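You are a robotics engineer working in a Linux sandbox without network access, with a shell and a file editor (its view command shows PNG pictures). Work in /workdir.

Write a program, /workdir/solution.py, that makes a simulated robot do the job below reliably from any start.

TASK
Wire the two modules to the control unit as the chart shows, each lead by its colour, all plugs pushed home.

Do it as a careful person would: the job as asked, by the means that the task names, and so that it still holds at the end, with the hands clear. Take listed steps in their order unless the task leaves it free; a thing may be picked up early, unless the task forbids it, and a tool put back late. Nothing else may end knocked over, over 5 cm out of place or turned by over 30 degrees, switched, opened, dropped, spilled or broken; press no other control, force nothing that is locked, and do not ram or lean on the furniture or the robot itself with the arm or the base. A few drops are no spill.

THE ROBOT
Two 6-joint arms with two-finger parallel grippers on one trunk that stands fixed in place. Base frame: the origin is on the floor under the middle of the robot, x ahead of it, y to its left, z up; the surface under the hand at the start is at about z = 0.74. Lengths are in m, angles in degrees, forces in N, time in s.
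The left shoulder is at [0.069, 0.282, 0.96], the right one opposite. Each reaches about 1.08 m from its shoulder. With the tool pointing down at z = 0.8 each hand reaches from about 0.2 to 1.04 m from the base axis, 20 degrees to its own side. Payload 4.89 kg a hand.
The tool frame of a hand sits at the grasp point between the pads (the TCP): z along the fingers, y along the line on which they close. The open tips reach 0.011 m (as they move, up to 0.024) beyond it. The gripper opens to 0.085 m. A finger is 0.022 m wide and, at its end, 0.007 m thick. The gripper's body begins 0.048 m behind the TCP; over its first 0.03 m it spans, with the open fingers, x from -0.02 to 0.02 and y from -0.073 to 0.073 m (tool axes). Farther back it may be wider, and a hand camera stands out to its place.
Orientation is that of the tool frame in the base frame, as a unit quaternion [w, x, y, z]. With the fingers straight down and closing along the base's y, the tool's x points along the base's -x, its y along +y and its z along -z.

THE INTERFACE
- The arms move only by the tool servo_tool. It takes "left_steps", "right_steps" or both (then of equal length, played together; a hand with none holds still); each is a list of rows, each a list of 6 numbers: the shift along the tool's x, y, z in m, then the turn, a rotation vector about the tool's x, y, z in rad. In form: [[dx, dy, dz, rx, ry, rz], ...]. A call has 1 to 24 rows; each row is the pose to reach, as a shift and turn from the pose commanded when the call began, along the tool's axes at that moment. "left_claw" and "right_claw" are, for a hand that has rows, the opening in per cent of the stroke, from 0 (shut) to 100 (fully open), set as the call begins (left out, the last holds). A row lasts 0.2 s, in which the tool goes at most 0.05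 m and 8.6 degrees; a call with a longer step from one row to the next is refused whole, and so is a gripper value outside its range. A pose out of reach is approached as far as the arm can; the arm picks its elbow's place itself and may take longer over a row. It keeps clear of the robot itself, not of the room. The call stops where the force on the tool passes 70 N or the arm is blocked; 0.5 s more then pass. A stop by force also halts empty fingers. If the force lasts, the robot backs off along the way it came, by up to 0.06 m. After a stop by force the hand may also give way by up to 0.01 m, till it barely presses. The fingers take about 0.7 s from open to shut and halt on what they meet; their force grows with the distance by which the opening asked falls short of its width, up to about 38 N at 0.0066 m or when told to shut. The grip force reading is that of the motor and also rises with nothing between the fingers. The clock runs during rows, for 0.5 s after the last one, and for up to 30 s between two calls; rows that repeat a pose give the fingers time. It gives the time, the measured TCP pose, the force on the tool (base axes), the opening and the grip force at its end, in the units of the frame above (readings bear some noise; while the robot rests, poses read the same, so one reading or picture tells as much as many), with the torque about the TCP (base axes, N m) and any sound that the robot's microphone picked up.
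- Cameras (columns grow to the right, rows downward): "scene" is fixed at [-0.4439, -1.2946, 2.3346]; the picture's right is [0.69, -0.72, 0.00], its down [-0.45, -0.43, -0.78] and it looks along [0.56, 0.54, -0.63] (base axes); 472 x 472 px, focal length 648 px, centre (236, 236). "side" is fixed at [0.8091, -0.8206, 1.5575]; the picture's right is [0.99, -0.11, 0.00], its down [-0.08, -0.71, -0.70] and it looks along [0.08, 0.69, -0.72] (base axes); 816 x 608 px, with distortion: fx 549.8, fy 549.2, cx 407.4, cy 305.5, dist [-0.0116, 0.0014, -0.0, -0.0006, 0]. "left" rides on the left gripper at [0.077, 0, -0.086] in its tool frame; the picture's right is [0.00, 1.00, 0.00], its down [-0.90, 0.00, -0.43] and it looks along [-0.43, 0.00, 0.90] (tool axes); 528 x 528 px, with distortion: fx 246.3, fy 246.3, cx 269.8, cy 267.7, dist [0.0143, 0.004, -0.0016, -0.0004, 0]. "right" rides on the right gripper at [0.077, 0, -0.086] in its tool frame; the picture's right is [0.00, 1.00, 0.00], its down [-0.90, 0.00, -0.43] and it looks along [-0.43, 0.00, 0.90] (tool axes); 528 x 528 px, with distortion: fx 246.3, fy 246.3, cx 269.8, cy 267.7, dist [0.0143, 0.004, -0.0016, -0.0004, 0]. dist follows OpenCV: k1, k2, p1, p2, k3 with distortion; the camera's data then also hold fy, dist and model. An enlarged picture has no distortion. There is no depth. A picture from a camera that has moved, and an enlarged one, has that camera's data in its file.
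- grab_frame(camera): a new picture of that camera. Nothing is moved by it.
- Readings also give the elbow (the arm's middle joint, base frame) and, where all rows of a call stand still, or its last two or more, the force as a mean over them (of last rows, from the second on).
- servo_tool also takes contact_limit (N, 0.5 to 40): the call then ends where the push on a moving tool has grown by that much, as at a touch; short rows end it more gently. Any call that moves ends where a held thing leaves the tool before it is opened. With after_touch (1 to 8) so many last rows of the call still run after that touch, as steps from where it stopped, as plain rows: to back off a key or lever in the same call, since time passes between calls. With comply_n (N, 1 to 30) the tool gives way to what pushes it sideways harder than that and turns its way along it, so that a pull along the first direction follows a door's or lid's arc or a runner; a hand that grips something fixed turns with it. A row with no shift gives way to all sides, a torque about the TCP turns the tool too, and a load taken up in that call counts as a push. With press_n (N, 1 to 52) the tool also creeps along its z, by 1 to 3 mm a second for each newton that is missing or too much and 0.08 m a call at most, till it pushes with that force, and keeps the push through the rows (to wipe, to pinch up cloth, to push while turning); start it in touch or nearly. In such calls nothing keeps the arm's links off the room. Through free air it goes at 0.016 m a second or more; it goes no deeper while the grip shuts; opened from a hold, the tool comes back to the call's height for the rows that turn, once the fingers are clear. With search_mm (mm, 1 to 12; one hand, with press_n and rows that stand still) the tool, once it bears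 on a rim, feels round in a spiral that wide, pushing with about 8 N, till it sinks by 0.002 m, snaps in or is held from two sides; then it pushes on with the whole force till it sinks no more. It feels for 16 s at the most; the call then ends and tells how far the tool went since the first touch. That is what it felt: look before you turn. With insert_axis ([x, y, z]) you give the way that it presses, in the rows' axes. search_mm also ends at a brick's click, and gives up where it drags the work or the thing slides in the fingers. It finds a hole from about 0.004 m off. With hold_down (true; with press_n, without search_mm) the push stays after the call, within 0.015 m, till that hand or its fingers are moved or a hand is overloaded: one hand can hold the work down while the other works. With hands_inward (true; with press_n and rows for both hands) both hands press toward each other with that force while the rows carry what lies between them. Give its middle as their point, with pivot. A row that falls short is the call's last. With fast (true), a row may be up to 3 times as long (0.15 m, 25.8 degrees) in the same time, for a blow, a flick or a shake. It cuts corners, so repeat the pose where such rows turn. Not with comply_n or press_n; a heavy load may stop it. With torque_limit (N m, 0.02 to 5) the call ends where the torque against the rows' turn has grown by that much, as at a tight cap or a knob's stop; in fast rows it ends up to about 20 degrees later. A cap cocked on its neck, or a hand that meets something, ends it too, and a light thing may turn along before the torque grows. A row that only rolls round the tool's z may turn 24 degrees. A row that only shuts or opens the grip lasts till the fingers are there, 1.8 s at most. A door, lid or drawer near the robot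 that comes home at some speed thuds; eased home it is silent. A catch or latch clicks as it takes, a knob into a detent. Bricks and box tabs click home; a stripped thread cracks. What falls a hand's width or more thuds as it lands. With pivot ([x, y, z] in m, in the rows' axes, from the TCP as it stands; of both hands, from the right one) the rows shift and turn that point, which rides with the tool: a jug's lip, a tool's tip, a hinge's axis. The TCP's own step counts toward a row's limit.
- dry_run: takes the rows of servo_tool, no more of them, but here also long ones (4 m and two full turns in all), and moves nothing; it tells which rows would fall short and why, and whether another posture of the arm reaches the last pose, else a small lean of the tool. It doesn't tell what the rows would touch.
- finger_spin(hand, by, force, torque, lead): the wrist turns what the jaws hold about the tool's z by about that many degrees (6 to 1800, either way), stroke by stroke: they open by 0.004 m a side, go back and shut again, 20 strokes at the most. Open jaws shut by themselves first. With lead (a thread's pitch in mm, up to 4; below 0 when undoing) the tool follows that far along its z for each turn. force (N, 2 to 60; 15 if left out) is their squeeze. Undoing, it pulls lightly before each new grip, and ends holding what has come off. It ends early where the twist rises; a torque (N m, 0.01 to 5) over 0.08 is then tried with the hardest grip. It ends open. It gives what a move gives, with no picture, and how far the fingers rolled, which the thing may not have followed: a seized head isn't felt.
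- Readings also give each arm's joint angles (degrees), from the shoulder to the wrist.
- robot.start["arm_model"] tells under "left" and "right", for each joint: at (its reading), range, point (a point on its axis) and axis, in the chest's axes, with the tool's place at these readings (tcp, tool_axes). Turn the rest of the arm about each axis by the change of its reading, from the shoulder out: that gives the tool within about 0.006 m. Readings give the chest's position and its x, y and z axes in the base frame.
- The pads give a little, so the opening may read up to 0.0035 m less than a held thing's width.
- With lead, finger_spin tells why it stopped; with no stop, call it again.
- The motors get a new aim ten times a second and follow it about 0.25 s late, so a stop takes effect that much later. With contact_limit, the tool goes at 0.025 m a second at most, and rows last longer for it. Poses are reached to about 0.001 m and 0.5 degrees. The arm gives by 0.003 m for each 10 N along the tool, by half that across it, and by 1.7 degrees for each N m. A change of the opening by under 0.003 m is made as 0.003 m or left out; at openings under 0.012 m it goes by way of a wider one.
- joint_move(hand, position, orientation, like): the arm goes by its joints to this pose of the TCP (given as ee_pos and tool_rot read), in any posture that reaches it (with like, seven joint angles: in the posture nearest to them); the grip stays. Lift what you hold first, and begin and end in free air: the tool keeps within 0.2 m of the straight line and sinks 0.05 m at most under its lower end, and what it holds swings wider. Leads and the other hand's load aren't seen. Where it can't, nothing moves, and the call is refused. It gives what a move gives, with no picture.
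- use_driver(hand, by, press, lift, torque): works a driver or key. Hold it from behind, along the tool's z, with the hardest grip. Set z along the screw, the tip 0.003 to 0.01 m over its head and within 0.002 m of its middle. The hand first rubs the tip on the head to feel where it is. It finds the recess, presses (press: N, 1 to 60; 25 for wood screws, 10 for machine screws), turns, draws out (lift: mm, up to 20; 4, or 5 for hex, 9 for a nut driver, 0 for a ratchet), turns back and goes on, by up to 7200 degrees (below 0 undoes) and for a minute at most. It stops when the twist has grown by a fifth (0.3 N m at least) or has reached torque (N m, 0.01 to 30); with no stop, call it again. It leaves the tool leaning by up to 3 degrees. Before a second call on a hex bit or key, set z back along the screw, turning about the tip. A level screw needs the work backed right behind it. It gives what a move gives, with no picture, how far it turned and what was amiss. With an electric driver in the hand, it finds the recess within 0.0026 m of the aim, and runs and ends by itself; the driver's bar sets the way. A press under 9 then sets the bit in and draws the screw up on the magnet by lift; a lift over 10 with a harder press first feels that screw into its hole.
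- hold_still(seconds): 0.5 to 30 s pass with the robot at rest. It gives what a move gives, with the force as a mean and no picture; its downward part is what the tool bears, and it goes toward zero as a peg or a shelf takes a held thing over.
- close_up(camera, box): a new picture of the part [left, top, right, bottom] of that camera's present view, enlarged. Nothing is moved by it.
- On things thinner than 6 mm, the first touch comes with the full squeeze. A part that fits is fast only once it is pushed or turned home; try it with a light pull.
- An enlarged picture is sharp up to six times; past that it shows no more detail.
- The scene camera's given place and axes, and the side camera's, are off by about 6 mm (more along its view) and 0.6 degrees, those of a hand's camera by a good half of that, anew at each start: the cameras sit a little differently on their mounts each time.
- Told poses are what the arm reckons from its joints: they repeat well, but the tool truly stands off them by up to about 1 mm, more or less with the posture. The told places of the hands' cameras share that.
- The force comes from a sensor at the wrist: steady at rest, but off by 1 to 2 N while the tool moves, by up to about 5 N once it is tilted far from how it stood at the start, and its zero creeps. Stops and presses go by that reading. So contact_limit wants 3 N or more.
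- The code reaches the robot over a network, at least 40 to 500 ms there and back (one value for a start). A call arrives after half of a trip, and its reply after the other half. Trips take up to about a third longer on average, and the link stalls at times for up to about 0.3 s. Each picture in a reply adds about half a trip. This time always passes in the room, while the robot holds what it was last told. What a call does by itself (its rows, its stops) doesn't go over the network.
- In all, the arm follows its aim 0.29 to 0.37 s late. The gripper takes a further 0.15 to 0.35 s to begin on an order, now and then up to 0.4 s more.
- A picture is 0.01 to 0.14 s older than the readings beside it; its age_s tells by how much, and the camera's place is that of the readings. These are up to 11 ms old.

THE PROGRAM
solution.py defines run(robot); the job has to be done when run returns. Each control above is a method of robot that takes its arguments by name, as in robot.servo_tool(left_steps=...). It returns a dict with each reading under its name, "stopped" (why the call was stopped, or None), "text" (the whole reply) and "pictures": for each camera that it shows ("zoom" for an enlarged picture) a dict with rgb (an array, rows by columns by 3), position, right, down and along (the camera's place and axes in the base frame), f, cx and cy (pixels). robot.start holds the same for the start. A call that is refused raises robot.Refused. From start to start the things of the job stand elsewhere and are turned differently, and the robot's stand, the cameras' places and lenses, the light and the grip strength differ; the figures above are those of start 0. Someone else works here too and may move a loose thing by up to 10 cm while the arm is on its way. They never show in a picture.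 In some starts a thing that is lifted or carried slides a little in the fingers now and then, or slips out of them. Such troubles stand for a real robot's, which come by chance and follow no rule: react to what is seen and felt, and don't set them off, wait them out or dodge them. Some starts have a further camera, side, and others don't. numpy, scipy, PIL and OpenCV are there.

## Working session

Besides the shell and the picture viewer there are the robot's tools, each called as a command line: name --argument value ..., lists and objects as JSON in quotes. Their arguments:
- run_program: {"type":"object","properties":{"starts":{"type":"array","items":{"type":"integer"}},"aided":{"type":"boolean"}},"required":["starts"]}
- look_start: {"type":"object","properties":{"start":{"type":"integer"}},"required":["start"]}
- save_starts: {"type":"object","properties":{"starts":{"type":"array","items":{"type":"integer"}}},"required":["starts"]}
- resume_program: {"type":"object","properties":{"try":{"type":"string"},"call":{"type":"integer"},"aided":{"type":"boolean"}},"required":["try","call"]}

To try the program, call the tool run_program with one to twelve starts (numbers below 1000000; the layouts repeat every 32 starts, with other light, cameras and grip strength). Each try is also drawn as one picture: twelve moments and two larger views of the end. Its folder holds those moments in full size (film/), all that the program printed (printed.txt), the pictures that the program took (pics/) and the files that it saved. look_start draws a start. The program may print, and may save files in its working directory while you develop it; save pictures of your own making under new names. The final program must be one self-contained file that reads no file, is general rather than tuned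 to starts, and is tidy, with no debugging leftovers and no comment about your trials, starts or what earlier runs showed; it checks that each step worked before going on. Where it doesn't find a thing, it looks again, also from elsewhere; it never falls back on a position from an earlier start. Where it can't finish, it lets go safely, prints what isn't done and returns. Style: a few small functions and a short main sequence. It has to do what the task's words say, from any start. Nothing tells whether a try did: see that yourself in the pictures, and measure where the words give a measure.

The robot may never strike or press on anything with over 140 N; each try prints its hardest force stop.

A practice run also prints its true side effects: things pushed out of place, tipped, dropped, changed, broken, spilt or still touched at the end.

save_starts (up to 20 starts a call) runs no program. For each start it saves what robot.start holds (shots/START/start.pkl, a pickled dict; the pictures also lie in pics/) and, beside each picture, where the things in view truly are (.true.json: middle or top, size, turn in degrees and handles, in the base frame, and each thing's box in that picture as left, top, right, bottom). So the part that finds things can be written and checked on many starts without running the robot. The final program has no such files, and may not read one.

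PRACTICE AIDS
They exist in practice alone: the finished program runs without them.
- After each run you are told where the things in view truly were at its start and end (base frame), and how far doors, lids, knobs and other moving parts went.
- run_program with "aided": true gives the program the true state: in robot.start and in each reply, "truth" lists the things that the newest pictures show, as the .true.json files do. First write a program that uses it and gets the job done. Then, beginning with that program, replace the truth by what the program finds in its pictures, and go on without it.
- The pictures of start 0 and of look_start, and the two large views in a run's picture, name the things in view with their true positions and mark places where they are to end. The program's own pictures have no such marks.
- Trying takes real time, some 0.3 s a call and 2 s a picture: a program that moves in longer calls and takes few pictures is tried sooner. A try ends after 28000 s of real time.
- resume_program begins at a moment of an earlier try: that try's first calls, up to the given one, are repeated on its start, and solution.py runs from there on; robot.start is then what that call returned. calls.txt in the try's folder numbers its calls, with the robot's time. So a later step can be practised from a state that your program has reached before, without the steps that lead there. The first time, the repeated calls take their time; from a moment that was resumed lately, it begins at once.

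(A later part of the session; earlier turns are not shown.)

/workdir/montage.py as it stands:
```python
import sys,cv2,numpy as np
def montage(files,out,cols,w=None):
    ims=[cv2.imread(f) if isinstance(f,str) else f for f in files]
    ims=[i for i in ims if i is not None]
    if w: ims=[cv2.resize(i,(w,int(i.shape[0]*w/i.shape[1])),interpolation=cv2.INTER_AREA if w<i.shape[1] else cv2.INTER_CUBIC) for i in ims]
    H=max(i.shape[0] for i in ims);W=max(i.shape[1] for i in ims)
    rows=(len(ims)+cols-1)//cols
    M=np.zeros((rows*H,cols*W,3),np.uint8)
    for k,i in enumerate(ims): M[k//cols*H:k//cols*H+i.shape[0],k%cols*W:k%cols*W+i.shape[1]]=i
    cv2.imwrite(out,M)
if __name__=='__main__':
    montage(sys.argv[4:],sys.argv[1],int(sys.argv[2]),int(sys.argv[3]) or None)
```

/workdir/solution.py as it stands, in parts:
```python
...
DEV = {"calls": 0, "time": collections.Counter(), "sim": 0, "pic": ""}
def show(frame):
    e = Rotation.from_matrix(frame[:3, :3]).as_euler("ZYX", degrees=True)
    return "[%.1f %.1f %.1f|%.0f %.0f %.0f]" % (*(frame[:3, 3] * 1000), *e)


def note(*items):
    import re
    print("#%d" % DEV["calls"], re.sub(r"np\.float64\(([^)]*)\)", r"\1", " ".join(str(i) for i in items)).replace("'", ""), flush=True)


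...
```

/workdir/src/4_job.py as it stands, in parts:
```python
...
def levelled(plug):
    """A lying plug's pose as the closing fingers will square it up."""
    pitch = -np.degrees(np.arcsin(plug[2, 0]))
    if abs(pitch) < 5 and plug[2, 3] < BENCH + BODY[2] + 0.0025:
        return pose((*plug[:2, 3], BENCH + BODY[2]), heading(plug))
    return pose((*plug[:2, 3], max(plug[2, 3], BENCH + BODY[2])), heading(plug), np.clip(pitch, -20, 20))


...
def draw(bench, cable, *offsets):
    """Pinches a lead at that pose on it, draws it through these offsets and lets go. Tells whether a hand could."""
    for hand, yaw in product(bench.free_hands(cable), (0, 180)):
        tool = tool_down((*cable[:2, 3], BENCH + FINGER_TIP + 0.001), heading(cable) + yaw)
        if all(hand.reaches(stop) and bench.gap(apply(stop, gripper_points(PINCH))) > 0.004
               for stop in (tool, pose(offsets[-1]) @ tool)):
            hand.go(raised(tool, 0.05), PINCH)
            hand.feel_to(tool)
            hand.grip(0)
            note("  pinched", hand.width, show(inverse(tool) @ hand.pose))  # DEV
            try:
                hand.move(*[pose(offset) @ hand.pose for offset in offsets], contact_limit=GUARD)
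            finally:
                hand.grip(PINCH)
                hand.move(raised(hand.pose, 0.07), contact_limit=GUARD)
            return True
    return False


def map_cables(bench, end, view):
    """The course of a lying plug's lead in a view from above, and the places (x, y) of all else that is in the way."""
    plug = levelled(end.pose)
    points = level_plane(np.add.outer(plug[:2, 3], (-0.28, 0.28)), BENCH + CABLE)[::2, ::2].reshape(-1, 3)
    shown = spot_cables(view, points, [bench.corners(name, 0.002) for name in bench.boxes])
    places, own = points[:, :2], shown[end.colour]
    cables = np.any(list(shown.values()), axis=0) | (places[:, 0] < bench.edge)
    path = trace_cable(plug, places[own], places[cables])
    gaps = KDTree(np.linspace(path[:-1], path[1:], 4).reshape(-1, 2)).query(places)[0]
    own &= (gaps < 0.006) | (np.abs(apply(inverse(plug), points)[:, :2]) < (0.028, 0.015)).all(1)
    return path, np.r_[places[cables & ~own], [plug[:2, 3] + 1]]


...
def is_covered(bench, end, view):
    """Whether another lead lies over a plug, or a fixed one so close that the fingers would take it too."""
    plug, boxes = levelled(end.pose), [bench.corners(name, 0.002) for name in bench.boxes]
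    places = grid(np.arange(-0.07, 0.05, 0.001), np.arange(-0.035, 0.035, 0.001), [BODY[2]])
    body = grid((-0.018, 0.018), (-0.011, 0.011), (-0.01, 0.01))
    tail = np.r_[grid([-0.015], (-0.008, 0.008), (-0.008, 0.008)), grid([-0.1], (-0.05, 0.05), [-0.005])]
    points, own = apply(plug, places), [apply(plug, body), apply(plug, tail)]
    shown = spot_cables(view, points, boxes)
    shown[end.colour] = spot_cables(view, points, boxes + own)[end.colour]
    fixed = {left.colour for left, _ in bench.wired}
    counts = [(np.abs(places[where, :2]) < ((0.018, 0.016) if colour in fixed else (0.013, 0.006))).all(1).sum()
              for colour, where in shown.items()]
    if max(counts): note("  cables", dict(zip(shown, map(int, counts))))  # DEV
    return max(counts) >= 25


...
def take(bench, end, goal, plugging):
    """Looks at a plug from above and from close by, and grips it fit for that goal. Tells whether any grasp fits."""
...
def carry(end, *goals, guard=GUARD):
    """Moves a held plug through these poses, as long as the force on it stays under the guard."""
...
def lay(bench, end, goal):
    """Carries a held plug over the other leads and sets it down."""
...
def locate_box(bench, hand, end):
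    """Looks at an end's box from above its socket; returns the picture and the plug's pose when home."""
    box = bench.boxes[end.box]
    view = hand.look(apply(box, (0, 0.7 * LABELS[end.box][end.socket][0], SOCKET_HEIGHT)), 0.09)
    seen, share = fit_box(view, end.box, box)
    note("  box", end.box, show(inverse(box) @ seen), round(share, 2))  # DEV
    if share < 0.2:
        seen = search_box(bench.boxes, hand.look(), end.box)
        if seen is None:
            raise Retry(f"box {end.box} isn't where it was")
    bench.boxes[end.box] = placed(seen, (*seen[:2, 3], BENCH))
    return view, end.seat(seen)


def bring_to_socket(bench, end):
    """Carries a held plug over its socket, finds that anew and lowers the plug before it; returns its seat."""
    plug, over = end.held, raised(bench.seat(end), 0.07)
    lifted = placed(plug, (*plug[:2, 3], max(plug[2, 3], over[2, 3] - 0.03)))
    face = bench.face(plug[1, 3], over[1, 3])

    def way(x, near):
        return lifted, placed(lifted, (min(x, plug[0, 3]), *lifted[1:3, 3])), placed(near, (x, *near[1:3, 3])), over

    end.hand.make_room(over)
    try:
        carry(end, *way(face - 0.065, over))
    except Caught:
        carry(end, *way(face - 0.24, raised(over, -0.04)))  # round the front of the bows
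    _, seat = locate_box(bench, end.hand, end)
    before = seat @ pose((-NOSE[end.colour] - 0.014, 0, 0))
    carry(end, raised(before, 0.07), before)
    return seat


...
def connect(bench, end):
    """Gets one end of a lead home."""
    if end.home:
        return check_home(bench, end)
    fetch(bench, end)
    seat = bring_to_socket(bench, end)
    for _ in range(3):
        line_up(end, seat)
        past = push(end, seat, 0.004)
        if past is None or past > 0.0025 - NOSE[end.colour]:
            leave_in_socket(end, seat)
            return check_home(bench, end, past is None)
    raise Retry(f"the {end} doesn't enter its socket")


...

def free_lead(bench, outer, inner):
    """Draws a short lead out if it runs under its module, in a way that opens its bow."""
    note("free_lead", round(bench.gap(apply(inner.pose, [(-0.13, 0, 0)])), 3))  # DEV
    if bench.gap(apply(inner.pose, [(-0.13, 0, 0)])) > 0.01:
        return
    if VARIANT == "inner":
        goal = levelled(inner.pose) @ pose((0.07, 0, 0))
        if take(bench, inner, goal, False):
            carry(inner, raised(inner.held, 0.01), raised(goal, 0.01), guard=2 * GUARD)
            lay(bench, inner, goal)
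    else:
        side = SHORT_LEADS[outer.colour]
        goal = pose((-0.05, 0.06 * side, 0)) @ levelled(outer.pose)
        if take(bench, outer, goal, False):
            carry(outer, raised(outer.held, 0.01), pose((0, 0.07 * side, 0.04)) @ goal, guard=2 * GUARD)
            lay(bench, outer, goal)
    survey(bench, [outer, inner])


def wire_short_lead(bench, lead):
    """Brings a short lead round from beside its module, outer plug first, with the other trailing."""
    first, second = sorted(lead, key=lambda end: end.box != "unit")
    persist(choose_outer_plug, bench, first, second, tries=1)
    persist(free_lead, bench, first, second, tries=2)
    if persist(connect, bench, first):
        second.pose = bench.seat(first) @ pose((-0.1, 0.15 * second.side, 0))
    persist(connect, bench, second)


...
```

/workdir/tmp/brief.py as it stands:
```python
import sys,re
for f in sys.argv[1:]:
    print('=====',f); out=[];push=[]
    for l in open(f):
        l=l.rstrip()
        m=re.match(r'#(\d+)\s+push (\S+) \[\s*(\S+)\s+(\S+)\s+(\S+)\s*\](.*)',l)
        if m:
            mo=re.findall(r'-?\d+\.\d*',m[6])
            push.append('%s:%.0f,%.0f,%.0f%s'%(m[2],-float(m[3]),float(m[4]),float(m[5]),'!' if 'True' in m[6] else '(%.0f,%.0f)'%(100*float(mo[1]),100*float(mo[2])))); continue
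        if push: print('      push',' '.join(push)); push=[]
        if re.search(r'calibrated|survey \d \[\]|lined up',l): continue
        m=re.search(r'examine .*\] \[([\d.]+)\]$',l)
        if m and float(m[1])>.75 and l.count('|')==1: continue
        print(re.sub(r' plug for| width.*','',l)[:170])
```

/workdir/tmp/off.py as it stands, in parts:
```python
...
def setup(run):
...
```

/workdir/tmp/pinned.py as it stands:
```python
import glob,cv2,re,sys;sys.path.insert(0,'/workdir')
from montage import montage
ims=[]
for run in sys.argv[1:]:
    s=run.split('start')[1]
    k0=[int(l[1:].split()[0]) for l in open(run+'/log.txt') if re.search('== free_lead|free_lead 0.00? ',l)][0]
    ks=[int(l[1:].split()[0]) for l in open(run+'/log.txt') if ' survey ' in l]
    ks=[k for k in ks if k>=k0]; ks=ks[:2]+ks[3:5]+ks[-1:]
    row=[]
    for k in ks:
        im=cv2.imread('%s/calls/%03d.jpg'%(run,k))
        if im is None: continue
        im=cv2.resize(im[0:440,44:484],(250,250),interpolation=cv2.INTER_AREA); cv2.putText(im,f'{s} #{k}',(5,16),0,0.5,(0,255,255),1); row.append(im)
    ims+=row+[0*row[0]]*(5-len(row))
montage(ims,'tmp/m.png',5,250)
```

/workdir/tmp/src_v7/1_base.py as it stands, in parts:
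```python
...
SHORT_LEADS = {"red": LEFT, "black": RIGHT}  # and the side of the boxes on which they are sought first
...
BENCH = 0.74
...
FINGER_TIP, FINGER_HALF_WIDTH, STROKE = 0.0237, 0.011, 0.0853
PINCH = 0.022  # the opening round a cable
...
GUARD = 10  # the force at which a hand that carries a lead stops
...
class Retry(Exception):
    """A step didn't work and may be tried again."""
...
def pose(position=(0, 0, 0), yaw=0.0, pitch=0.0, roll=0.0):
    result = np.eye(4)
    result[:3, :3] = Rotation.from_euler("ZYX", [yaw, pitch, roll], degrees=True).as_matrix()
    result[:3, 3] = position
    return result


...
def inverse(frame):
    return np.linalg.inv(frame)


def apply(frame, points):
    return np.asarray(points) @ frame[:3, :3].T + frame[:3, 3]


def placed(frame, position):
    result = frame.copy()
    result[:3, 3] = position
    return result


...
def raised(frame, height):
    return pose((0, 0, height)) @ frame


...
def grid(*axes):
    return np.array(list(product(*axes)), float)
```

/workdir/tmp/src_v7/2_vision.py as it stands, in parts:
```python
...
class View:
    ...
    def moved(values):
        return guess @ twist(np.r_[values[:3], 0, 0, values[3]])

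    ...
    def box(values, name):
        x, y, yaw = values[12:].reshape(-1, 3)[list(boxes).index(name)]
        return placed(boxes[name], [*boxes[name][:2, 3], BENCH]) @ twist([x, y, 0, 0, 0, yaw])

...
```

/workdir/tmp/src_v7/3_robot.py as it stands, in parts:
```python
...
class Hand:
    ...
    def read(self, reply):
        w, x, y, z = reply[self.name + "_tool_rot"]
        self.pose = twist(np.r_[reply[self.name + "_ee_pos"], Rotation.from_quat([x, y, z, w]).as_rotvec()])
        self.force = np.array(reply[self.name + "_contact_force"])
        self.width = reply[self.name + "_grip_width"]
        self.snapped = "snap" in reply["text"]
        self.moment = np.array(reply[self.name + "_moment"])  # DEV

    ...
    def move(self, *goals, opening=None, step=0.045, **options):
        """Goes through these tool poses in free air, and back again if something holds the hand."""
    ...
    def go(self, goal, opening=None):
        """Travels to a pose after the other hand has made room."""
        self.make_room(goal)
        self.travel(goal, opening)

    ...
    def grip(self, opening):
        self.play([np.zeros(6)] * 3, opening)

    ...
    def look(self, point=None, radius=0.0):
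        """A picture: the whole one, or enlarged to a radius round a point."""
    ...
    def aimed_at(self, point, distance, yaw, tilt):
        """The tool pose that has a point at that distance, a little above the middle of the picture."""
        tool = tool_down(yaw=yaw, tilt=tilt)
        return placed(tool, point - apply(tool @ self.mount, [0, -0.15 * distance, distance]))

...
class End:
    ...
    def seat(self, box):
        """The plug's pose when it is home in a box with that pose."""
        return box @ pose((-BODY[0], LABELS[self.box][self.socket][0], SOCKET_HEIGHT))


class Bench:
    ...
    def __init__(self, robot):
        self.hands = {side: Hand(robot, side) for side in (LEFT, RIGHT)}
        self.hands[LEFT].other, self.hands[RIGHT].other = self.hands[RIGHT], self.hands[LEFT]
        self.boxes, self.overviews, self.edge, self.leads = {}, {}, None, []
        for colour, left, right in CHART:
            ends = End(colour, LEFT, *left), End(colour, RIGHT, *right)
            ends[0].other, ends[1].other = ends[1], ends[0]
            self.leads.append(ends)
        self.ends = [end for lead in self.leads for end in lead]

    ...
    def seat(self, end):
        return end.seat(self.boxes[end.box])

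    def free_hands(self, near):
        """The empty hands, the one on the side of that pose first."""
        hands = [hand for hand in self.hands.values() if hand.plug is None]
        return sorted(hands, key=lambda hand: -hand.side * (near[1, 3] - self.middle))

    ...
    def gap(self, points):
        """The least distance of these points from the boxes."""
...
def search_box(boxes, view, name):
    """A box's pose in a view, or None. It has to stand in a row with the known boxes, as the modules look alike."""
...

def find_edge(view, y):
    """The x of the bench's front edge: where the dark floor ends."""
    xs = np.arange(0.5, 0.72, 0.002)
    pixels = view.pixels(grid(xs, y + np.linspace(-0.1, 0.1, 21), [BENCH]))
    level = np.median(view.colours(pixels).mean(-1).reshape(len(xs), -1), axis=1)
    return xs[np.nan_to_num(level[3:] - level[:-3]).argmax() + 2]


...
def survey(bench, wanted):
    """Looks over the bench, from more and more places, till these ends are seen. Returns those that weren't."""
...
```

run_program --starts '[2,7,20,29,30,31]' --aided true

```text
start 2: the program ran to its end; ended at 331 s after 165 calls; force stops 0; side effects: none; picture: runs/025_start2/film.png
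truly, at the start (base frame, m): red lead middle [0.989, 0.462, 0.744]; red plug middle [0.919, 0.535, 0.748], turned 63.0 degrees; red plug middle [0.888, 0.472, 0.748], turned 63.0 degrees; blue lead middle [0.764, 0.189, 0.744]; blue plug middle [0.76, 0.475, 0.748], turned 2.0 degrees; blue plug middle [0.779, -0.097, 0.748], turned -171.0 degrees; black lead middle [1.034, -0.4, 0.744]; black plug middle [0.97, -0.32, 0.748], turned 59.0 degrees; black plug middle [0.934, -0.38, 0.748], turned 59.0 degrees; blue lead middle [0.664, 0.102, 0.743]; blue plug middle [0.68, 0.388, 0.748], turned -3.0 degrees; blue plug middle [0.649, -0.184, 0.748], turned 177.0 degrees; orange lead middle [0.772, 0.012, 0.743]; orange plug middle [0.816, 0.294, 0.748], turned -8.0 degrees; orange plug middle [0.729, -0.27, 0.748], turned 171.0 degrees; first string module middle [0.957, 0.321, 0.787], turned -86.0 degrees
truly, at the end (base frame, m): red lead middle [0.76, 0.228, 0.774]; red plug middle [0.855, 0.15, 0.783], turned -91.0 degrees; red plug middle [0.844, 0.29, 0.783], turned -86.0 degrees; blue lead middle [0.743, 0.19, 0.743]; blue plug middle [0.758, 0.474, 0.748], turned 3.0 degrees; blue plug middle [0.681, -0.088, 0.748], turned 162.0 degrees; black lead middle [1.034, -0.4, 0.744]; black plug middle [0.97, -0.32, 0.748], turned 59.0 degrees; black plug middle [0.934, -0.38, 0.748], turned 59.0 degrees; blue lead middle [0.664, 0.102, 0.743]; blue plug middle [0.68, 0.388, 0.748], turned -3.0 degrees; blue plug middle [0.649, -0.184, 0.748], turned 177.0 degrees; orange lead middle [0.716, 0.017, 0.744]; orange plug middle [0.652, 0.292, 0.748], turned 19.0 degrees; orange plug middle [0.73, -0.265, 0.748], turned 173.0 degrees; first string module middle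 [0.957, 0.321, 0.786], turned -86.0 degrees
[True, True, False, False] #165 real time 03:47:43 469 {servo_tool: 389, grab_frame: 21, close_up: 31}

start 7: the program ran to its end; ended at 343 s after 153 calls; force stops 0; side effects: none; picture: runs/025_start7/film.png
truly, at the start (base frame, m): red lead middle [0.887, 0.407, 0.744]; red plug middle [0.802, 0.462, 0.748], turned 77.0 degrees; red plug middle [0.786, 0.394, 0.748], turned 77.0 degrees; blue lead middle [0.747, -0.075, 0.743]; blue plug middle [0.796, 0.207, 0.748], turned -10.0 degrees; blue plug middle [0.696, -0.357, 0.748], turned 170.0 degrees; black lead middle [0.963, -0.356, 0.744]; black plug middle [0.861, -0.36, 0.748], turned 113.0 degrees; black plug middle [0.888, -0.425, 0.748], turned 113.0 degrees; blue lead middle [0.679, 0.122, 0.744]; blue plug middle [0.657, 0.408, 0.748], turned 4.0 degrees; blue plug middle [0.72, -0.16, 0.748], turned -166.0 degrees; orange lead middle [0.699, 0.039, 0.743]; orange plug middle [0.734, 0.32, 0.748], turned -7.0 degrees; orange plug middle [0.665, -0.242, 0.748], turned 177.0 degrees
truly, at the end (base frame, m): red lead middle [0.887, 0.407, 0.744]; red plug middle [0.802, 0.462, 0.748], turned 77.0 degrees; red plug middle [0.786, 0.394, 0.748], turned 77.0 degrees; blue lead middle [0.719, -0.076, 0.745]; blue plug middle [0.685, 0.207, 0.748], turned 10.0 degrees; blue plug middle [0.696, -0.358, 0.748], turned 169.0 degrees; black lead middle [0.777, -0.172, 0.774]; black plug middle [0.854, -0.285, 0.783], turned -91.0 degrees; black plug middle [0.843, -0.053, 0.783], turned -93.0 degrees; blue lead middle [0.677, 0.103, 0.744]; blue plug middle [0.658, 0.389, 0.748], turned 5.0 degrees; blue plug middle [0.689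, -0.183, 0.748], turned -179.0 degrees; orange lead middle [0.699, 0.039, 0.743]; orange plug middle [0.734, 0.32, 0.748], turned -7.0 degrees; orange plug middle [0.665, -0.242, 0.748], turned 177.0 degrees; second string module middle [0.97, -0.218, 0.786], turned -90.0 degrees
[False, False, True, True] #153 real time 03:48:13 454 {servo_tool: 372, grab_frame: 24, close_up: 33}

start 20: the program ran to its end; ended at 323 s after 169 calls; force stops 0; side effects: none; picture: runs/025_start20/film.png
truly, at the start (base frame, m): red lead middle [0.944, 0.48, 0.744]; red plug middle [0.847, 0.451, 0.748], turned 127.0 degrees; red plug middle [0.888, 0.395, 0.748], turned 127.0 degrees; blue lead middle [0.759, 0.095, 0.743]; blue plug middle [0.739, 0.381, 0.748], turned 4.0 degrees; blue plug middle [0.778, -0.191, 0.748], turned -176.0 degrees; black lead middle [0.963, -0.368, 0.744]; black plug middle [0.861, -0.374, 0.748], turned 114.0 degrees; black plug middle [0.889, -0.438, 0.748], turned 114.0 degrees; blue lead middle [0.817, 0.007, 0.743]; blue plug middle [0.817, 0.293, 0.748], turned 0.0 degrees; blue plug middle [0.818, -0.28, 0.748], turned -180.0 degrees; orange lead middle [0.704, 0.051, 0.743]; orange plug middle [0.689, 0.335, 0.748], turned 3.0 degrees; orange plug middle [0.721, -0.234, 0.748], turned -177.0 degrees; first string module middle [0.954, 0.222, 0.786], turned -89.0 degrees
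truly, at the end (base frame, m): red lead middle [0.944, 0.48, 0.744]; red plug middle [0.847, 0.451, 0.748], turned 127.0 degrees; red plug middle [0.888, 0.395, 0.748], turned 127.0 degrees; blue lead middle [0.731, 0.09, 0.744]; blue plug middle [0.74, 0.375, 0.748], turned 3.0 degrees; blue plug middle [0.683, -0.191, 0.748], turned 167.0 degrees; black lead middle [0.768, -0.166, 0.773]; black plug middle [0.842, -0.28, 0.783], turned -95.0 degrees; black plug middle [0.844, -0.049, 0.783], turned -87.0 degrees; blue lead middle [0.761, -0.013, 0.744]; blue plug middle [0.725, 0.269, 0.748], turned 10.0 degrees; blue plug middle [0.746, -0.295, 0.748], turned 168.0 degrees; orange lead middle [0.703, 0.05, 0.743]; orange plug middle [0.689, 0.335, 0.748], turned 3.0 degrees; orange plug middle [0.715, -0.234, 0.748], turned -179.0 degrees; second string module middle [0.962, -0.223, 0.786], turned -95.0 degrees
[False, False, True, True] #169 real time 03:47:43 465 {servo_tool: 381, grab_frame: 24, close_up: 29}

start 29: the program ran to its end; ended at 351 s after 181 calls; force stops 0; side effects: none; picture: runs/025_start29/film.png
truly, at the start (base frame, m): red lead middle [0.968, 0.462, 0.744]; red plug middle [0.87, 0.488, 0.748], turned 95.0 degrees; blue lead middle [0.765, 0.083, 0.744]; blue plug middle [0.745, 0.364, 0.748], turned -2.0 degrees; blue plug middle [0.786, -0.198, 0.748], turned 173.0 degrees; black lead middle [0.896, -0.363, 0.744]; black plug middle [0.798, -0.391, 0.748], turned 126.0 degrees; black plug middle [0.839, -0.447, 0.748], turned 126.0 degrees; blue lead middle [0.691, 0.122, 0.743]; blue plug middle [0.675, 0.408, 0.748], turned 3.0 degrees; blue plug middle [0.708, -0.164, 0.748], turned -177.0 degrees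; orange lead middle [0.747, -0.04, 0.743]; orange plug middle [0.729, 0.243, 0.748], turned 12.0 degrees; orange plug middle [0.785, -0.32, 0.748], turned -164.0 degrees
truly, at the end (base frame, m): red lead middle [0.968, 0.462, 0.744]; red plug middle [0.87, 0.488, 0.748], turned 95.0 degrees; red plug middle [0.876, 0.419, 0.748], turned 95.0 degrees; blue lead middle [0.727, 0.03, 0.743]; blue plug middle [0.743, 0.314, 0.748], turned -3.0 degrees; blue plug middle [0.695, -0.251, 0.748], turned 164.0 degrees; black lead middle [0.768, -0.176, 0.774]; black plug middle [0.828, -0.292, 0.784], turned -86.0 degrees; black plug middle [0.852, -0.058, 0.783], turned -87.0 degrees; blue lead middle [0.685, 0.121, 0.743]; blue plug middle [0.675, 0.407, 0.748], turned 4.0 degrees; blue plug middle [0.685, -0.165, 0.748], turned 180.0 degrees; orange lead middle [0.746, -0.038, 0.744]; orange plug middle [0.73, 0.244, 0.748], turned 11.0 degrees; orange plug middle [0.738, -0.321, 0.748], turned -179.0 degrees; second string module middle [0.939, -0.216, 0.786], turned -86.0 degrees
[False, False, True, True] #181 real time 03:47:43 509 {servo_tool: 413, grab_frame: 28, close_up: 36}

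start 30: the program ran to its end; ended at 289 s after 149 calls; force stops 0; side effects: none; picture: runs/025_start30/film.png
truly, at the start (base frame, m): red lead middle [0.983, 0.462, 0.744]; red plug middle [0.883, 0.445, 0.748], turned 119.0 degrees; red plug middle [0.918, 0.384, 0.748], turned 119.0 degrees; blue lead middle [0.799, 0.116, 0.743]; blue plug middle [0.777, 0.402, 0.748], turned 4.0 degrees; blue plug middle [0.82, -0.17, 0.748], turned -176.0 degrees; black lead middle [0.901, -0.352, 0.744]; black plug middle [0.799, -0.357, 0.748], turned 113.0 degrees; black plug middle [0.826, -0.421, 0.748], turned 113.0 degrees; blue lead middle [0.661, -0.018, 0.743]; blue plug middle [0.678, 0.268, 0.748], turned -3.0 degrees; blue plug middle [0.644, -0.304, 0.748], turned 177.0 degrees; orange lead middle [0.733, -0.121, 0.743]; orange plug middle [0.73, 0.164, 0.748], turned 1.0 degrees; orange plug middle [0.737, -0.406, 0.748], turned -179.0 degrees; first string module middle [0.914, 0.208, 0.786], turned -92.0 degrees
truly, at the end (base frame, m): red lead middle [0.983, 0.462, 0.744]; red plug middle [0.883, 0.445, 0.748], turned 119.0 degrees; red plug middle [0.918, 0.384, 0.748], turned 119.0 degrees; blue lead middle [0.758, 0.115, 0.744]; blue plug middle [0.777, 0.399, 0.748], turned 3.0 degrees; blue plug middle [0.69, -0.161, 0.749], turned 162.0 degrees; black lead middle [0.773, -0.166, 0.773]; black plug middle [0.839, -0.279, 0.783], turned -88.0 degrees; black plug middle [0.855, -0.051, 0.783], turned -89.0 degrees; blue lead middle [0.642, -0.018, 0.743]; blue plug middle [0.678, 0.265, 0.748], turned -3.0 degrees; blue plug middle [0.642, -0.302, 0.748], turned -171.0 degrees; orange lead middle [0.699, -0.066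, 0.744]; orange plug middle [0.644, 0.213, 0.749], turned 10.0 degrees; orange plug middle [0.742, -0.347, 0.748], turned -177.0 degrees; second string module middle [0.952, -0.208, 0.786], turned -88.0 degrees
[False, False, True, True] #149 real time 03:48:19 422 {servo_tool: 344, grab_frame: 19, close_up: 32}

start 31: the program ran to its end; ended at 318 s after 157 calls; force stops 0; side effects: ws black lead is still touched; picture: runs/025_start31/film.png
truly, at the start (base frame, m): red lead middle [1.004, 0.441, 0.744]; red plug middle [0.903, 0.441, 0.748], turned 110.0 degrees; red plug middle [0.926, 0.375, 0.748], turned 110.0 degrees; blue lead middle [0.82, 0.124, 0.743]; blue plug middle [0.824, 0.41, 0.748], turned -1.0 degrees; blue plug middle [0.814, -0.163, 0.748], turned 179.0 degrees; black lead middle [0.907, -0.361, 0.744]; black plug middle [0.806, -0.374, 0.748], turned 117.0 degrees; black plug middle [0.838, -0.436, 0.748], turned 118.0 degrees; blue lead middle [0.706, 0.065, 0.743]; blue plug middle [0.744, 0.349, 0.748], turned -7.0 degrees; blue plug middle [0.65, -0.216, 0.748], turned 165.0 degrees; orange lead middle [0.706, -0.059, 0.743]; orange plug middle [0.756, 0.222, 0.748], turned -10.0 degrees; orange plug middle [0.659, -0.339, 0.748], turned 170.0 degrees; second string module middle [0.955, -0.228, 0.787], turned -93.0 degrees
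truly, at the end (base frame, m): red lead middle [1.004, 0.441, 0.744]; red plug middle [0.903, 0.441, 0.748], turned 110.0 degrees; red plug middle [0.926, 0.375, 0.748], turned 110.0 degrees; blue lead middle [0.767, 0.131, 0.746]; blue plug middle [0.824, 0.408, 0.748], turned -2.0 degrees; blue plug middle [0.644, -0.125, 0.748], turned 146.0 degrees; black lead middle [0.831, -0.23, 0.837]; black plug middle [0.848, -0.306, 0.785], turned -89.0 degrees; black plug middle [0.854, -0.111, 0.784], turned -69.0 degrees; blue lead middle [0.706, 0.065, 0.743]; blue plug middle [0.744, 0.349, 0.748], turned -6.0 degrees; blue plug middle [0.655, -0.216, 0.748], turned 168.0 degrees; orange lead middle [0.691, -0.052, 0.744]; orange plug middle [0.696, 0.232, 0.748], turned 0.0 degrees; orange plug middle [0.66, -0.334, 0.748], turned 169.0 degrees; second string module middle [0.962, -0.236, 0.786], turned -88.0 degrees
  File "solution.py", line 546, in travel
    self.move(up[0])
    ~~~~~~~~~^^^^^^^
  File "solution.py", line 522, in move
    raise Caught(f"the {self.name} hand was caught on its way")
<run_path>.Caught: the right hand was caught on its way #157 real time 03:47:36 491 {servo_tool: 412, grab_frame: 22, close_up: 31}
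```

```bash
cd /workdir && python3 tmp/brief.py runs/025_start31/log.txt | awk '/=====/{print} /== free_lead/{on=1} on{print}' | cut -c1-190 | head -40; python3 - <<'E'
import glob,cv2
from montage import montage
ims=[]
fs=sorted(glob.glob('runs/025_start31/calls/*.jpg'))
fs=[f for f in fs if int(f[-7:-4])>=80]
for f in fs:
    im=cv2.resize(cv2.imread(f),(300,300)); cv2.putText(im,f[-7:-4],(5,16),0,0.5,(0,255,255),1); ims.append(im)
for f in sorted(glob.glob('runs/025_start31/film/*.png'))[-2:]: ims.append(cv2.resize(cv2.imread(f),(300,300)))
montage(ims[-18:],'tmp/m.png',6,300)
E
```

```text
===== runs/025_start31/log.txt
#69 == free_lead black unit - 0
#69 free_lead 0.0
#76   gripped right 0.0167 off [0.6 0.2 -0.1|0 0 0] [ 0.9 -0.4  1.1] yaw 0 tilt 15 tips 1.4
#86 == connect black unit - 0
#87 make_ready black unit - [787.2 -496.1 748.0|-152 0 0] turn 208
#89   examine black unit - [789.9 -495.9 747.7|-152 2 -0] [0.65] [789.8 -496.0 747.5|-152 11 0] 0.79 <0.1 -0.4 3.5 tilt 80>
#91   examine black unit - [791.5 -495.5 749.3|-153 2 0] [0.58] [789.6 -496.4 749.6|-152 12 -0] 0.75 <0.1 -0.6 1.4 tilt 80>
#93   gripped right 0.0167 off [-0.5 -0.6 0.5|0 0 0] [-0.1  0.4 -1.9] yaw 180 tilt 15 tips 1.5
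#93   lay black unit - [770.9 -423.3 748.0|80 0 0] cost 0.0
#107   gripped right 0.0167 off [0.4 -0.0 -0.3|-0 -0 -0] [ 1.3  0.8 -0.2] yaw 0 tilt 15 tips 1.6
#109   box unit [1.0 0.1 0.4|0 0 0] 0.57
#112   hold [-0.3 -0.5 0.1|-0 -0 0] 0.67 true <-0.7 0.7 0.4 tilt 90>
      push 6.9:9,-3,1(2,0) 5.4:14,-4,2(14,1) 4.6:19,-2,3(11,2) 1.6:19,-3,2(3,-0) -2.9:15,-4,-0(-1,2) -5.5:16,-3,-1!
#125   box unit [7.0 -1.5 0.2|2 0 0] 0.69
#125   is_home black unit - [0.4 0.7 -0.8|-1 -0 0] 0.47 true <-1.4 0.9 0.6 tilt 90>
#125 == connect black B - 0
#130   examine black B - [759.5 -47.9 745.7|33 0 0] [0.73]
#132   examine black B - [759.8 -48.2 746.8|33 0 0] [0.73]
#134   gripped right 0.0167 off [0.1 -0.1 -0.9|0 -0 -0] [ 0.5  0.  -0.6] yaw 0 tilt 15 tips 2.3
#136   box B [0.1 -0.2 0.4|-0 0 0] 0.42
#139   hold [-1.0 -0.2 0.4|0 -0 0] 0.44 true <-1.1 0.3 -0.1 tilt 90>
      push 6.7:9,1,3(-1,-2) 4.9:14,2,3(-1,-3) 3.8:20,1,5(-11,-3) -0.1:18,2,5!
#149    CAUGHT right [ -4.9   6.1 -16.3] 3 4
the right hand was caught on its way
#150 == connect black B - 1
#151    CAUGHT right [ -4.1   0.6 -15. ] 2 3
the right hand was caught on its way
#152 == connect black B - 2
the right arm fell short of its goal
#153 == connect black B - 3
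#154    CAUGHT right [ -3.9   1.  -17.4] 0 2
the right hand was caught on its way
#156    CAUGHT right [ -2.    4.4 -22.9] 1 2
Traceback (most recent call last):
  File "solution.py", line 1664, in run
    real_run(Spy(robot))
    ~~~~~~~~^^^^^^^^^^^^
  File "solution.py", line 1685, in real_run
    hand.go(hand.aimed_at(bench.seat(lead[0])[:3, 3] + [-0.08, -0.08, 0], 0.32, 0, 0), STROKE)
```

View /workdir/tmp/m.png

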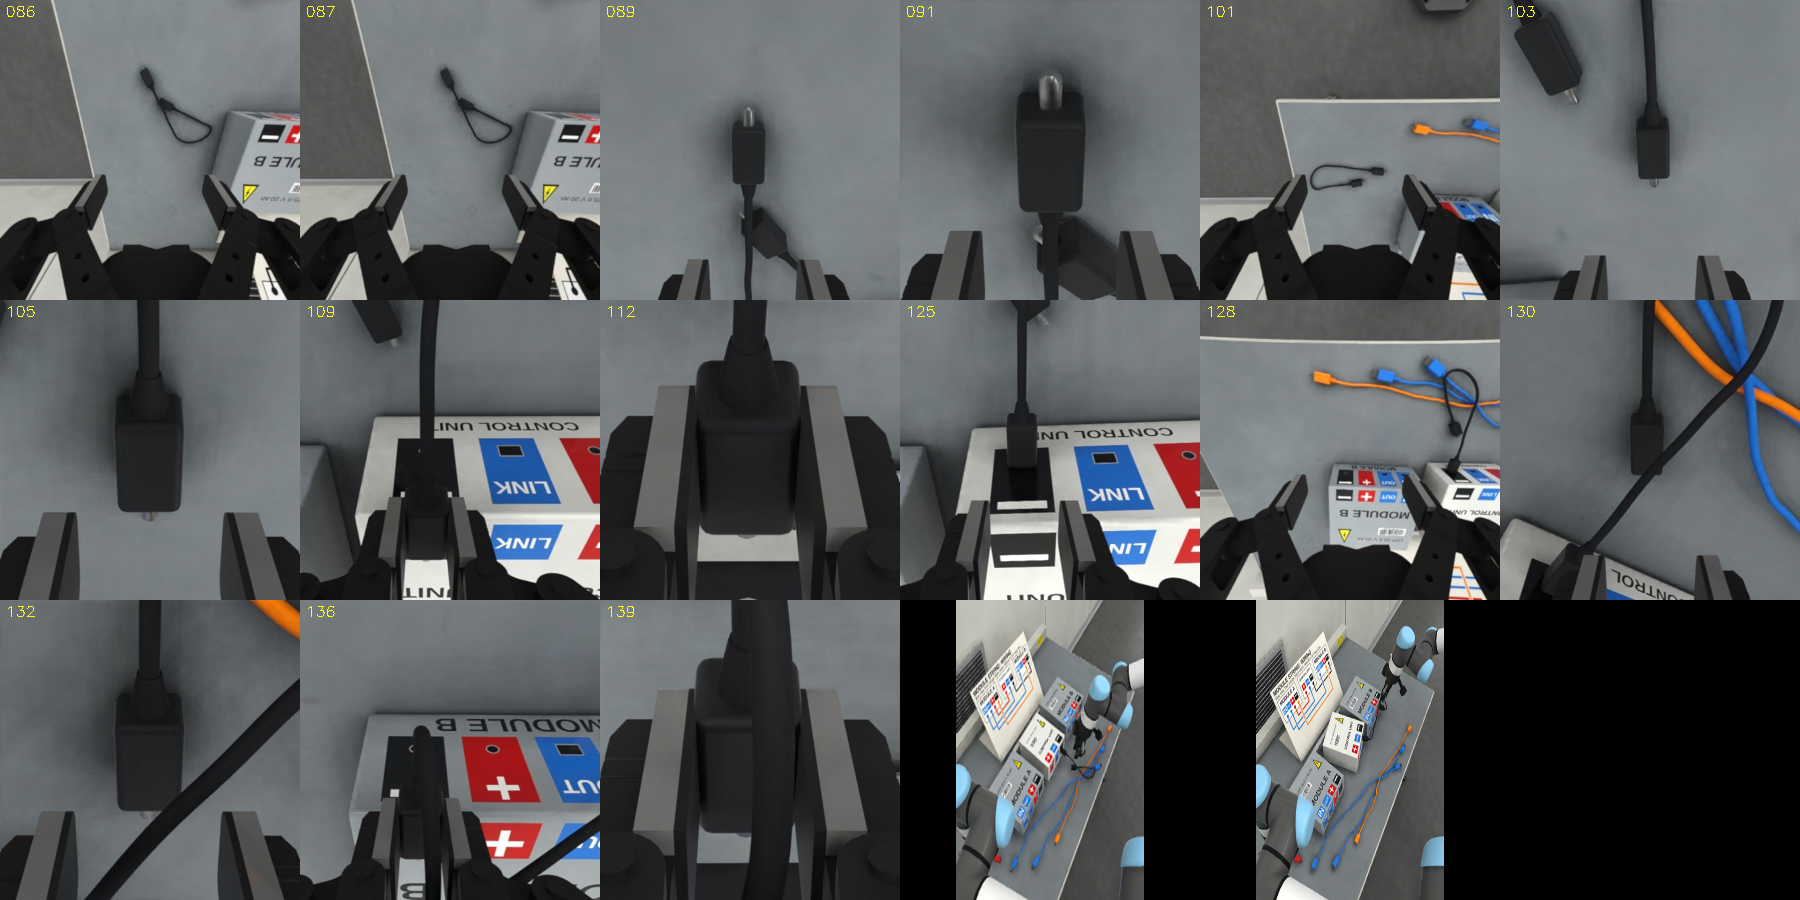

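```bash
cd /workdir && python3 tmp/pinned.py runs/025_start{2,7,20,29,30}
```

```text
(no output)
```

View /workdir/tmp/m.png

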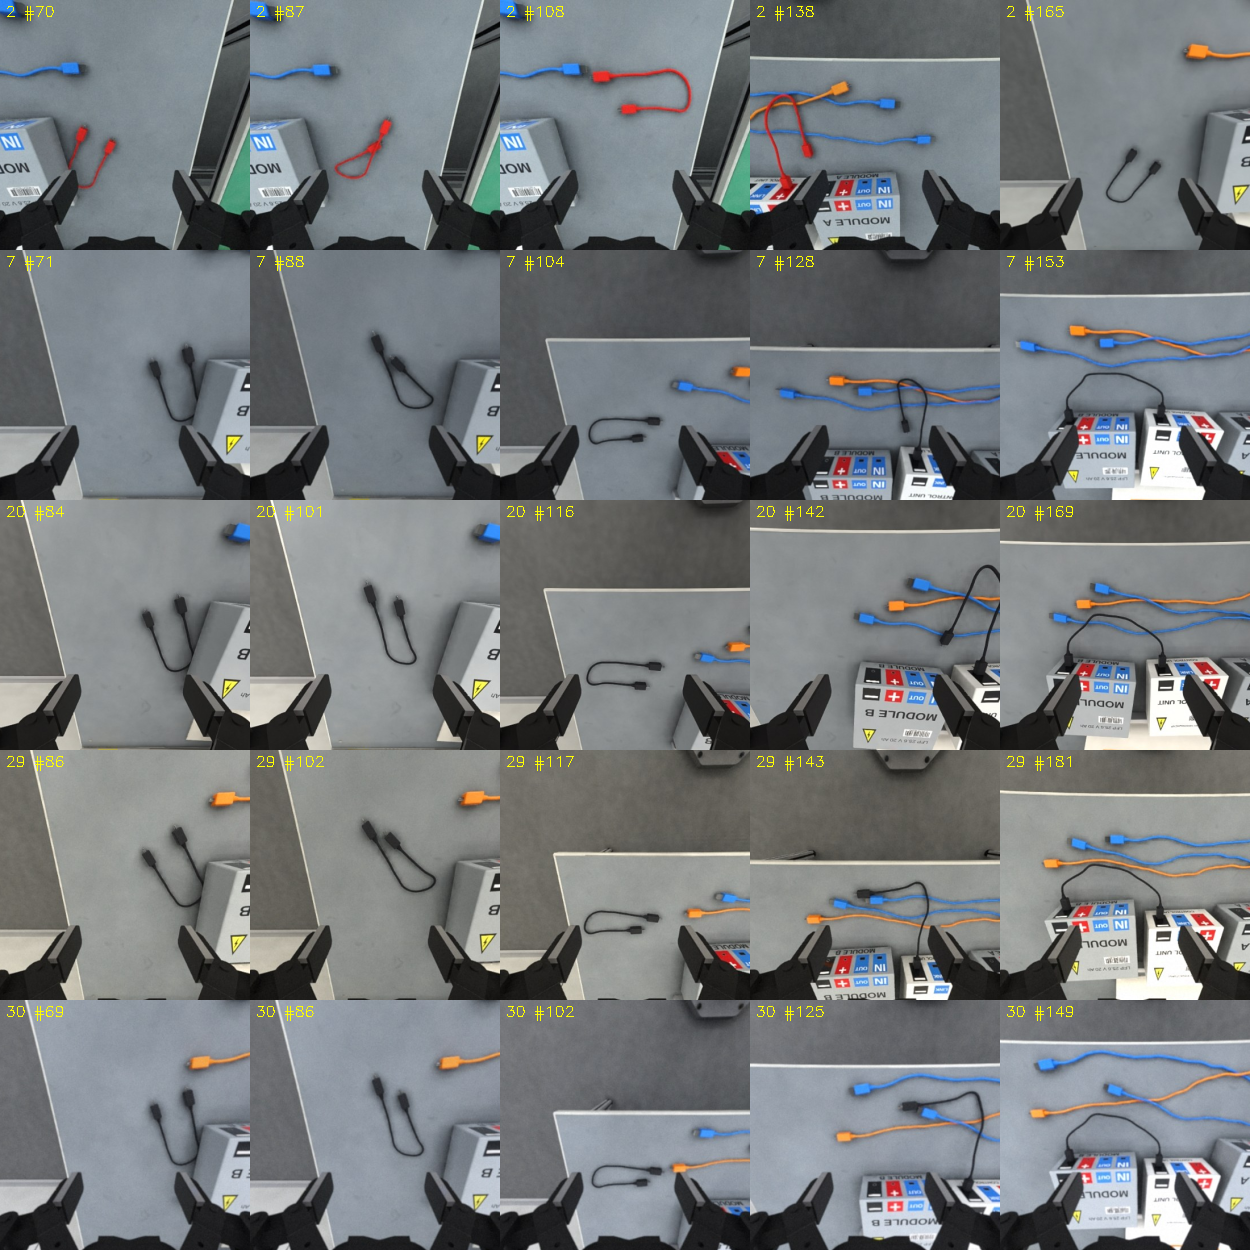

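```bash
cd /workdir && python3 - <<'E'
p='src/4_job.py'; s=open(p).read()
a=s.index('def free_lead'); b=s.index('def wire_short_lead')
s=s[:a]+'''def free_lead(bench, outer, inner):
    """Draws a short lead out if it runs under its module: sideways, so that the module stays where it is."""
    note("free_lead", round(bench.gap(apply(inner.pose, [(-0.13, 0, 0)])), 3))  # DEV
    if bench.gap(apply(inner.pose, [(-0.13, 0, 0)])) > 0.01:
        return
    plug = levelled(outer.pose)
    y = np.clip(plug[1, 3] + 0.13 * SHORT_LEADS[outer.colour], bench.middle - 0.58, bench.middle + 0.58)
    goal = placed(plug, (plug[0, 3] - 0.04, y, plug[2, 3]))
    if take(bench, outer, goal, False):
        carry(outer, raised(outer.held, 0.01), raised(goal, 0.035), guard=2 * GUARD)
        lay(bench, outer, goal)
        survey(bench, [outer, inner])


'''+s[b:]
s=s.replace('''    face = bench.face(plug[1, 3], over[1, 3])

    def way(x, near):''','''    face = bench.face(plug[1, 3], over[1, 3])
    if end.colour in SHORT_LEADS and end.other.loose:  # widens the bow, so that the trailing plug keeps to its side
        face = min(face, end.other.pose[0, 3] - 0.035)

    def way(x, near):''')
open(p,'w').write(s)
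E
grep -n "def is_covered" -A 16 src/4_job.py | head -5; python3 - <<'E'
# where the second plug of a short lead was found, relative to the first one's seat, in dev runs
import glob,re,numpy as np
for run in sorted(glob.glob('/workdir/runs/01[789]_*')+glob.glob('/workdir/runs/025_*')):
    try: L=open(run+'/log.txt').read().split('\n')
    except: continue
    m=[l for l in L if 'calibrated' in l][0]
    x,y,a=map(float,re.search(r'unit: \[(\S+) (\S+) \S+\|(\S+)',m).groups())
    out=[]
    for name,dy in (('red plug for A',50.6),('black plug for B',-50.6)):
        k=[i for i,l in enumerate(L) if '== connect '+name in l]
        if not k: continue
        e=[l for l in L[k[0]:] if 'examine '+name in l or 'make_ready '+name in l][0]
        px,py,h=map(float,re.search(r'\[(\S+) (\S+) \S+\|(\S+)',e).groups())
        out.append('%4.0f %4.0f %4.0f'%(x-px,(py-y-dy)*np.sign(dy),h*np.sign(dy)))
    print(run[-8:].strip('_'),' | '.join(out),end=' ;; ')
E
```

```text
183:def is_covered(bench, end, view):
184-    """Whether another lead lies over a plug, or a fixed one so close that the fingers would take it too."""
185-    plug, boxes = levelled(end.pose), [bench.corners(name, 0.002) for name in bench.boxes]
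186-    places = grid(np.arange(-0.07, 0.05, 0.001), np.arange(-0.035, 0.035, 0.001), [BODY[2]])
187-    body = grid((-0.018, 0.018), (-0.011, 0.011), (-0.01, 0.01))
start18   69  158   32 |   93  140   44 ;; start19   87  155   56 |   72  118   33 ;; start20   84  154   59 |   89  172   90 ;; start22  116  215   71 |   32   73   -2 ;; start24  121  217   73 |   86  127   38 ;; start50   54  112   23 |   91  140   46 ;; start52   85  138   40 |   91  174   80 ;; start76   92  151   48 |  112  138   52 ;; start100   85  138   33 |   92  130   44 ;; start101   97  114   41 |  109  142   54 ;; start102   99  139   46 |   87  136   44 ;; start103   86  143   42 |  123  139  136 ;; start104   52  158   47 |   90  136   51 ;; start105  119  136   55 |   54  112   26 ;; start19   88  153   55 |   78  118   37 ;; start76  114  231   76 |  112  145   54 ;; start96  104  147   52 |  161  203   84 ;; start97   74  101   19 |  106  128   50 ;; start98  167   54 -167 |   94  127   44 ;; start99   57  112   20 |  108  157   66 ;; start106  135  148   70 |   81  130   50 ;; start107  119  145   57 |   89  160   59 ;; start108   83  126   38 |  115  139   53 ;; start109   81  127   35 |   79  168   56 ;; start110   53  111   23 |   70  134   40 ;; start111   52  126   41 |  143  168   71 ;; start112   98  132   47 |   94  137   47 ;; start113   56  139   31 |   81  147   43 ;; start117   83  143   43 |  149  222   76 ;; start119   79  132   37 |   72  128   35 ;; start121  182  133   79 |   97  122   41 ;; start122  104  137   47 |   96  125   46 ;; 5_start2   82   48    3 ;; start20   67   72    9 ;; start29  196  136   84 ;; start30  196  152   84 ;; start31   81   -4  -33 ;; 5_start7   76   27  -14 ;; 
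```

```bash
cd /workdir && python3 - <<'E'
p='src/4_job.py'; s=open(p).read()
def rep(a,b):
    global s
    assert s.count(a)==1,(a,s.count(a)); s=s.replace(a,b)
rep('''                hand.move(*[pose(offset) @ hand.pose for offset in offsets], contact_limit=GUARD)
            finally:
                hand.grip(PINCH)
                hand.move(raised(hand.pose, 0.07), contact_limit=GUARD)
            return True
''','''                hand.move(*[pose(offset) @ hand.pose for offset in offsets], contact_limit=GUARD)
            except Retry as trouble:
                print(trouble)
            hand.grip(PINCH)
            hand.move(raised(hand.pose, 0.07), contact_limit=GUARD)
            return True
''')
rep('''def map_cables(bench, end, view):''','''def far_stretch(bench, end):
    """The places (x, y) under a plug's own lead where that comes down from the other end's socket."""
    return apply(bench.seat(end.other), grid(np.linspace(-0.12, 0, 25 * end.other.home), [0], [0]).reshape(-1, 3))[:, :2]


def map_cables(bench, end, view):''')
rep('''np.r_[places[cables & ~own], [plug[:2, 3] + 1]]''','''np.r_[places[cables & ~own], far_stretch(bench, end), [plug[:2, 3] + 1]]''')
rep('''    return max(counts) >= 25
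''','''    return max(counts) >= 25 or any(np.linalg.norm(far_stretch(bench, end) - plug[:2, 3], axis=1) < 0.025)
''')
rep('''    if share < 0.2:
        seen = search_box(bench.boxes, hand.look(), end.box)
        if seen is None:
            raise Retry(f"box {end.box} isn't where it was")
''','''    if share < 0.2:
        seen = search_box(bench.boxes, hand.look(), end.box)
        if seen is None:
            bench.moved.add(end.box)
            raise Retry(f"box {end.box} isn't where it was")
''')
rep('''    """Gets one end of a lead home."""
''','''    """Gets one end of a lead home."""
    while bench.moved:
        find_box_again(bench, bench.moved.pop())
''')
rep('''        lay(bench, outer, goal)
        survey(bench, [outer, inner])
''','''        bench.moved.add(inner.box)
        lay(bench, outer, goal)
        survey(bench, [outer, inner])
''')
open(p,'w').write(s)
p='src/3_robot.py'; s=open(p).read()
rep('''        self.boxes, self.overviews, self.edge, self.leads = {}, {}, None, []
''','''        self.boxes, self.overviews, self.edge, self.leads = {}, {}, None, []
        self.moved = set()  # the boxes that may no longer stand where they were seen
''')
rep('''def find_edge(view, y):''','''def find_box_again(bench, name):
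    """Looks for a box that may have moved, from further off."""
    old = bench.boxes[name]
    for hand, yaw in product(bench.free_hands(old)[:1], (0, 25, -25)):
        hand.go(hand.aimed_at(apply(old, (0, 0, 0.06)), 0.3, yaw, 25), STROKE)
        if (box := search_box(bench.boxes, hand.look(), name)) is not None:
            note("  found again", name, show(inverse(old) @ box))  # DEV
            bench.boxes[name] = placed(box, (*box[:2, 3], BENCH))
            return


def find_edge(view, y):''')
open(p,'w').write(s)
E
python3 build.py hooks; cat tmp/off.py; python3 - <<'E'
import sys;sys.path[:0]=['/workdir','/workdir/tmp']
from off import *
b,view=setup('/workdir/runs/024_start2')
import glob
print([f.split('/')[-1] for f in sorted(glob.glob('/workdir/runs/024_start2/pics/*left.png'))])
for f in sorted(glob.glob('/workdir/runs/024_start2/pics/*left.png'))[8:]:
    k=int(f.split('/')[-1][:3]); r=search_box(b.boxes,view(k),'A'); print(k,None if r is None else show(r))
print(far_stretch(b,b.ends[0]).shape); b.ends[1].home=True; print(far_stretch(b,b.ends[0]).shape)
E
```

```text
# offline bench for a run without log
import sys,json,glob,pickle,os;sys.path.insert(0,'/workdir')
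from solution import *
import solution
from PIL import Image
def pics(run): return sorted([p for p in glob.glob(run+'/pics/*.png') if '/000_' not in p],key=lambda p:int(p.split('/')[-1].split('_')[0]))
def lens(f):
    d=json.load(open(f[:-4]+'.json')); d['rgb']=np.array(Image.open(f).convert('RGB')); return d
def setup(run):
    if os.path.exists(run+'/off.pkl'): boxes,errs=pickle.load(open(run+'/off.pkl','rb'))
    else:
        ps=pics(run); errs=[np.zeros(6),np.zeros(6)]; boxes={}; s=[]
        for k,mod in enumerate('AB'):
            v=View(lens(ps[5*k]),errs[k])
            if k==0: boxes['unit']=search_box(boxes,v,'unit')
            boxes[mod]=search_box(boxes,v,mod)
            for j,name in enumerate((mod,mod,mod,'unit')):
                v=View(lens(ps[5*k+1+j]),errs[k]); b=search_box(boxes,v,name)
                if b is not None: boxes[name]=b; s.append((v,name,b))
        print(np.round(calibrate(boxes,s,errs),2)); pickle.dump((boxes,errs),open(run+'/off.pkl','wb'))
    class R: start=pickle.load(open(sorted(glob.glob('/workdir/shots/*/start.pkl'))[0],'rb'))
    b=Bench(R); b.boxes.update(boxes); b.edge=0.6
    for h,e in zip(b.hands.values(),errs): h.mount_error[:]=e
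    def view(n,side=None):
        f=[p for p in pics(run) if int(p.split('/')[-1].split('_')[0])==n][0]; d=lens(f)
        side=side or (LEFT if 'left' in f or ('zoom' in f and d['position'][1]>b.middle) else RIGHT)
        h=b.hands[side]; v=View(d,h.mount_error); tool=v.told@inverse(h.mount)
        if 'zoom' not in f: v.gripper=[apply(tool,p) for p in gripper_parts(STROKE)]
        return v
    return b,view
[0.98 0.72 0.99 0.97 1.   0.94 0.99 1.  ]
['000_left.png', '004_left.png', '033_left.png', '062_left.png', '064_left.png', '082_left.png', '089_left.png', '091_left.png', '109_left.png', '111_left.png', '128_left.png', '173_left.png', '189_left.png', '199_left.png', '209_left.png', '219_left.png', '230_left.png', '240_left.png', '250_left.png', '260_left.png', '271_left.png']
#0   search_box A [828.3 520.0 739.8|16 0 0] 0.03
109 None
#0   search_box A [830.2 516.6 739.8|20 0 0] 0.03
111 None
#0   search_box A None 0
128 None
173 [831.2 301.8 741.3|22 0 0]
#0   search_box A [834.0 301.6 739.3|22 0 0] 0.8
189 [834.0 301.6 739.3|22 0 0]
#0   search_box A [802.2 274.8 739.5|-23 0 0] 0.06
199 None
209 [831.3 301.7 741.4|22 0 0]
#0   search_box A [803.4 276.0 737.9|-23 0 0] 0.05
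219 None
230 [831.0 301.8 741.4|22 0 0]
#0   search_box A [802.3 265.0 741.0|-30 0 0] 0.05
240 None
250 [831.0 301.8 741.3|22 0 0]
#0   search_box A [803.0 265.8 739.6|-31 0 0] 0.05
260 None
271 [833.1 302.7 738.0|22 0 0]
(0, 2)
(25, 2)
```

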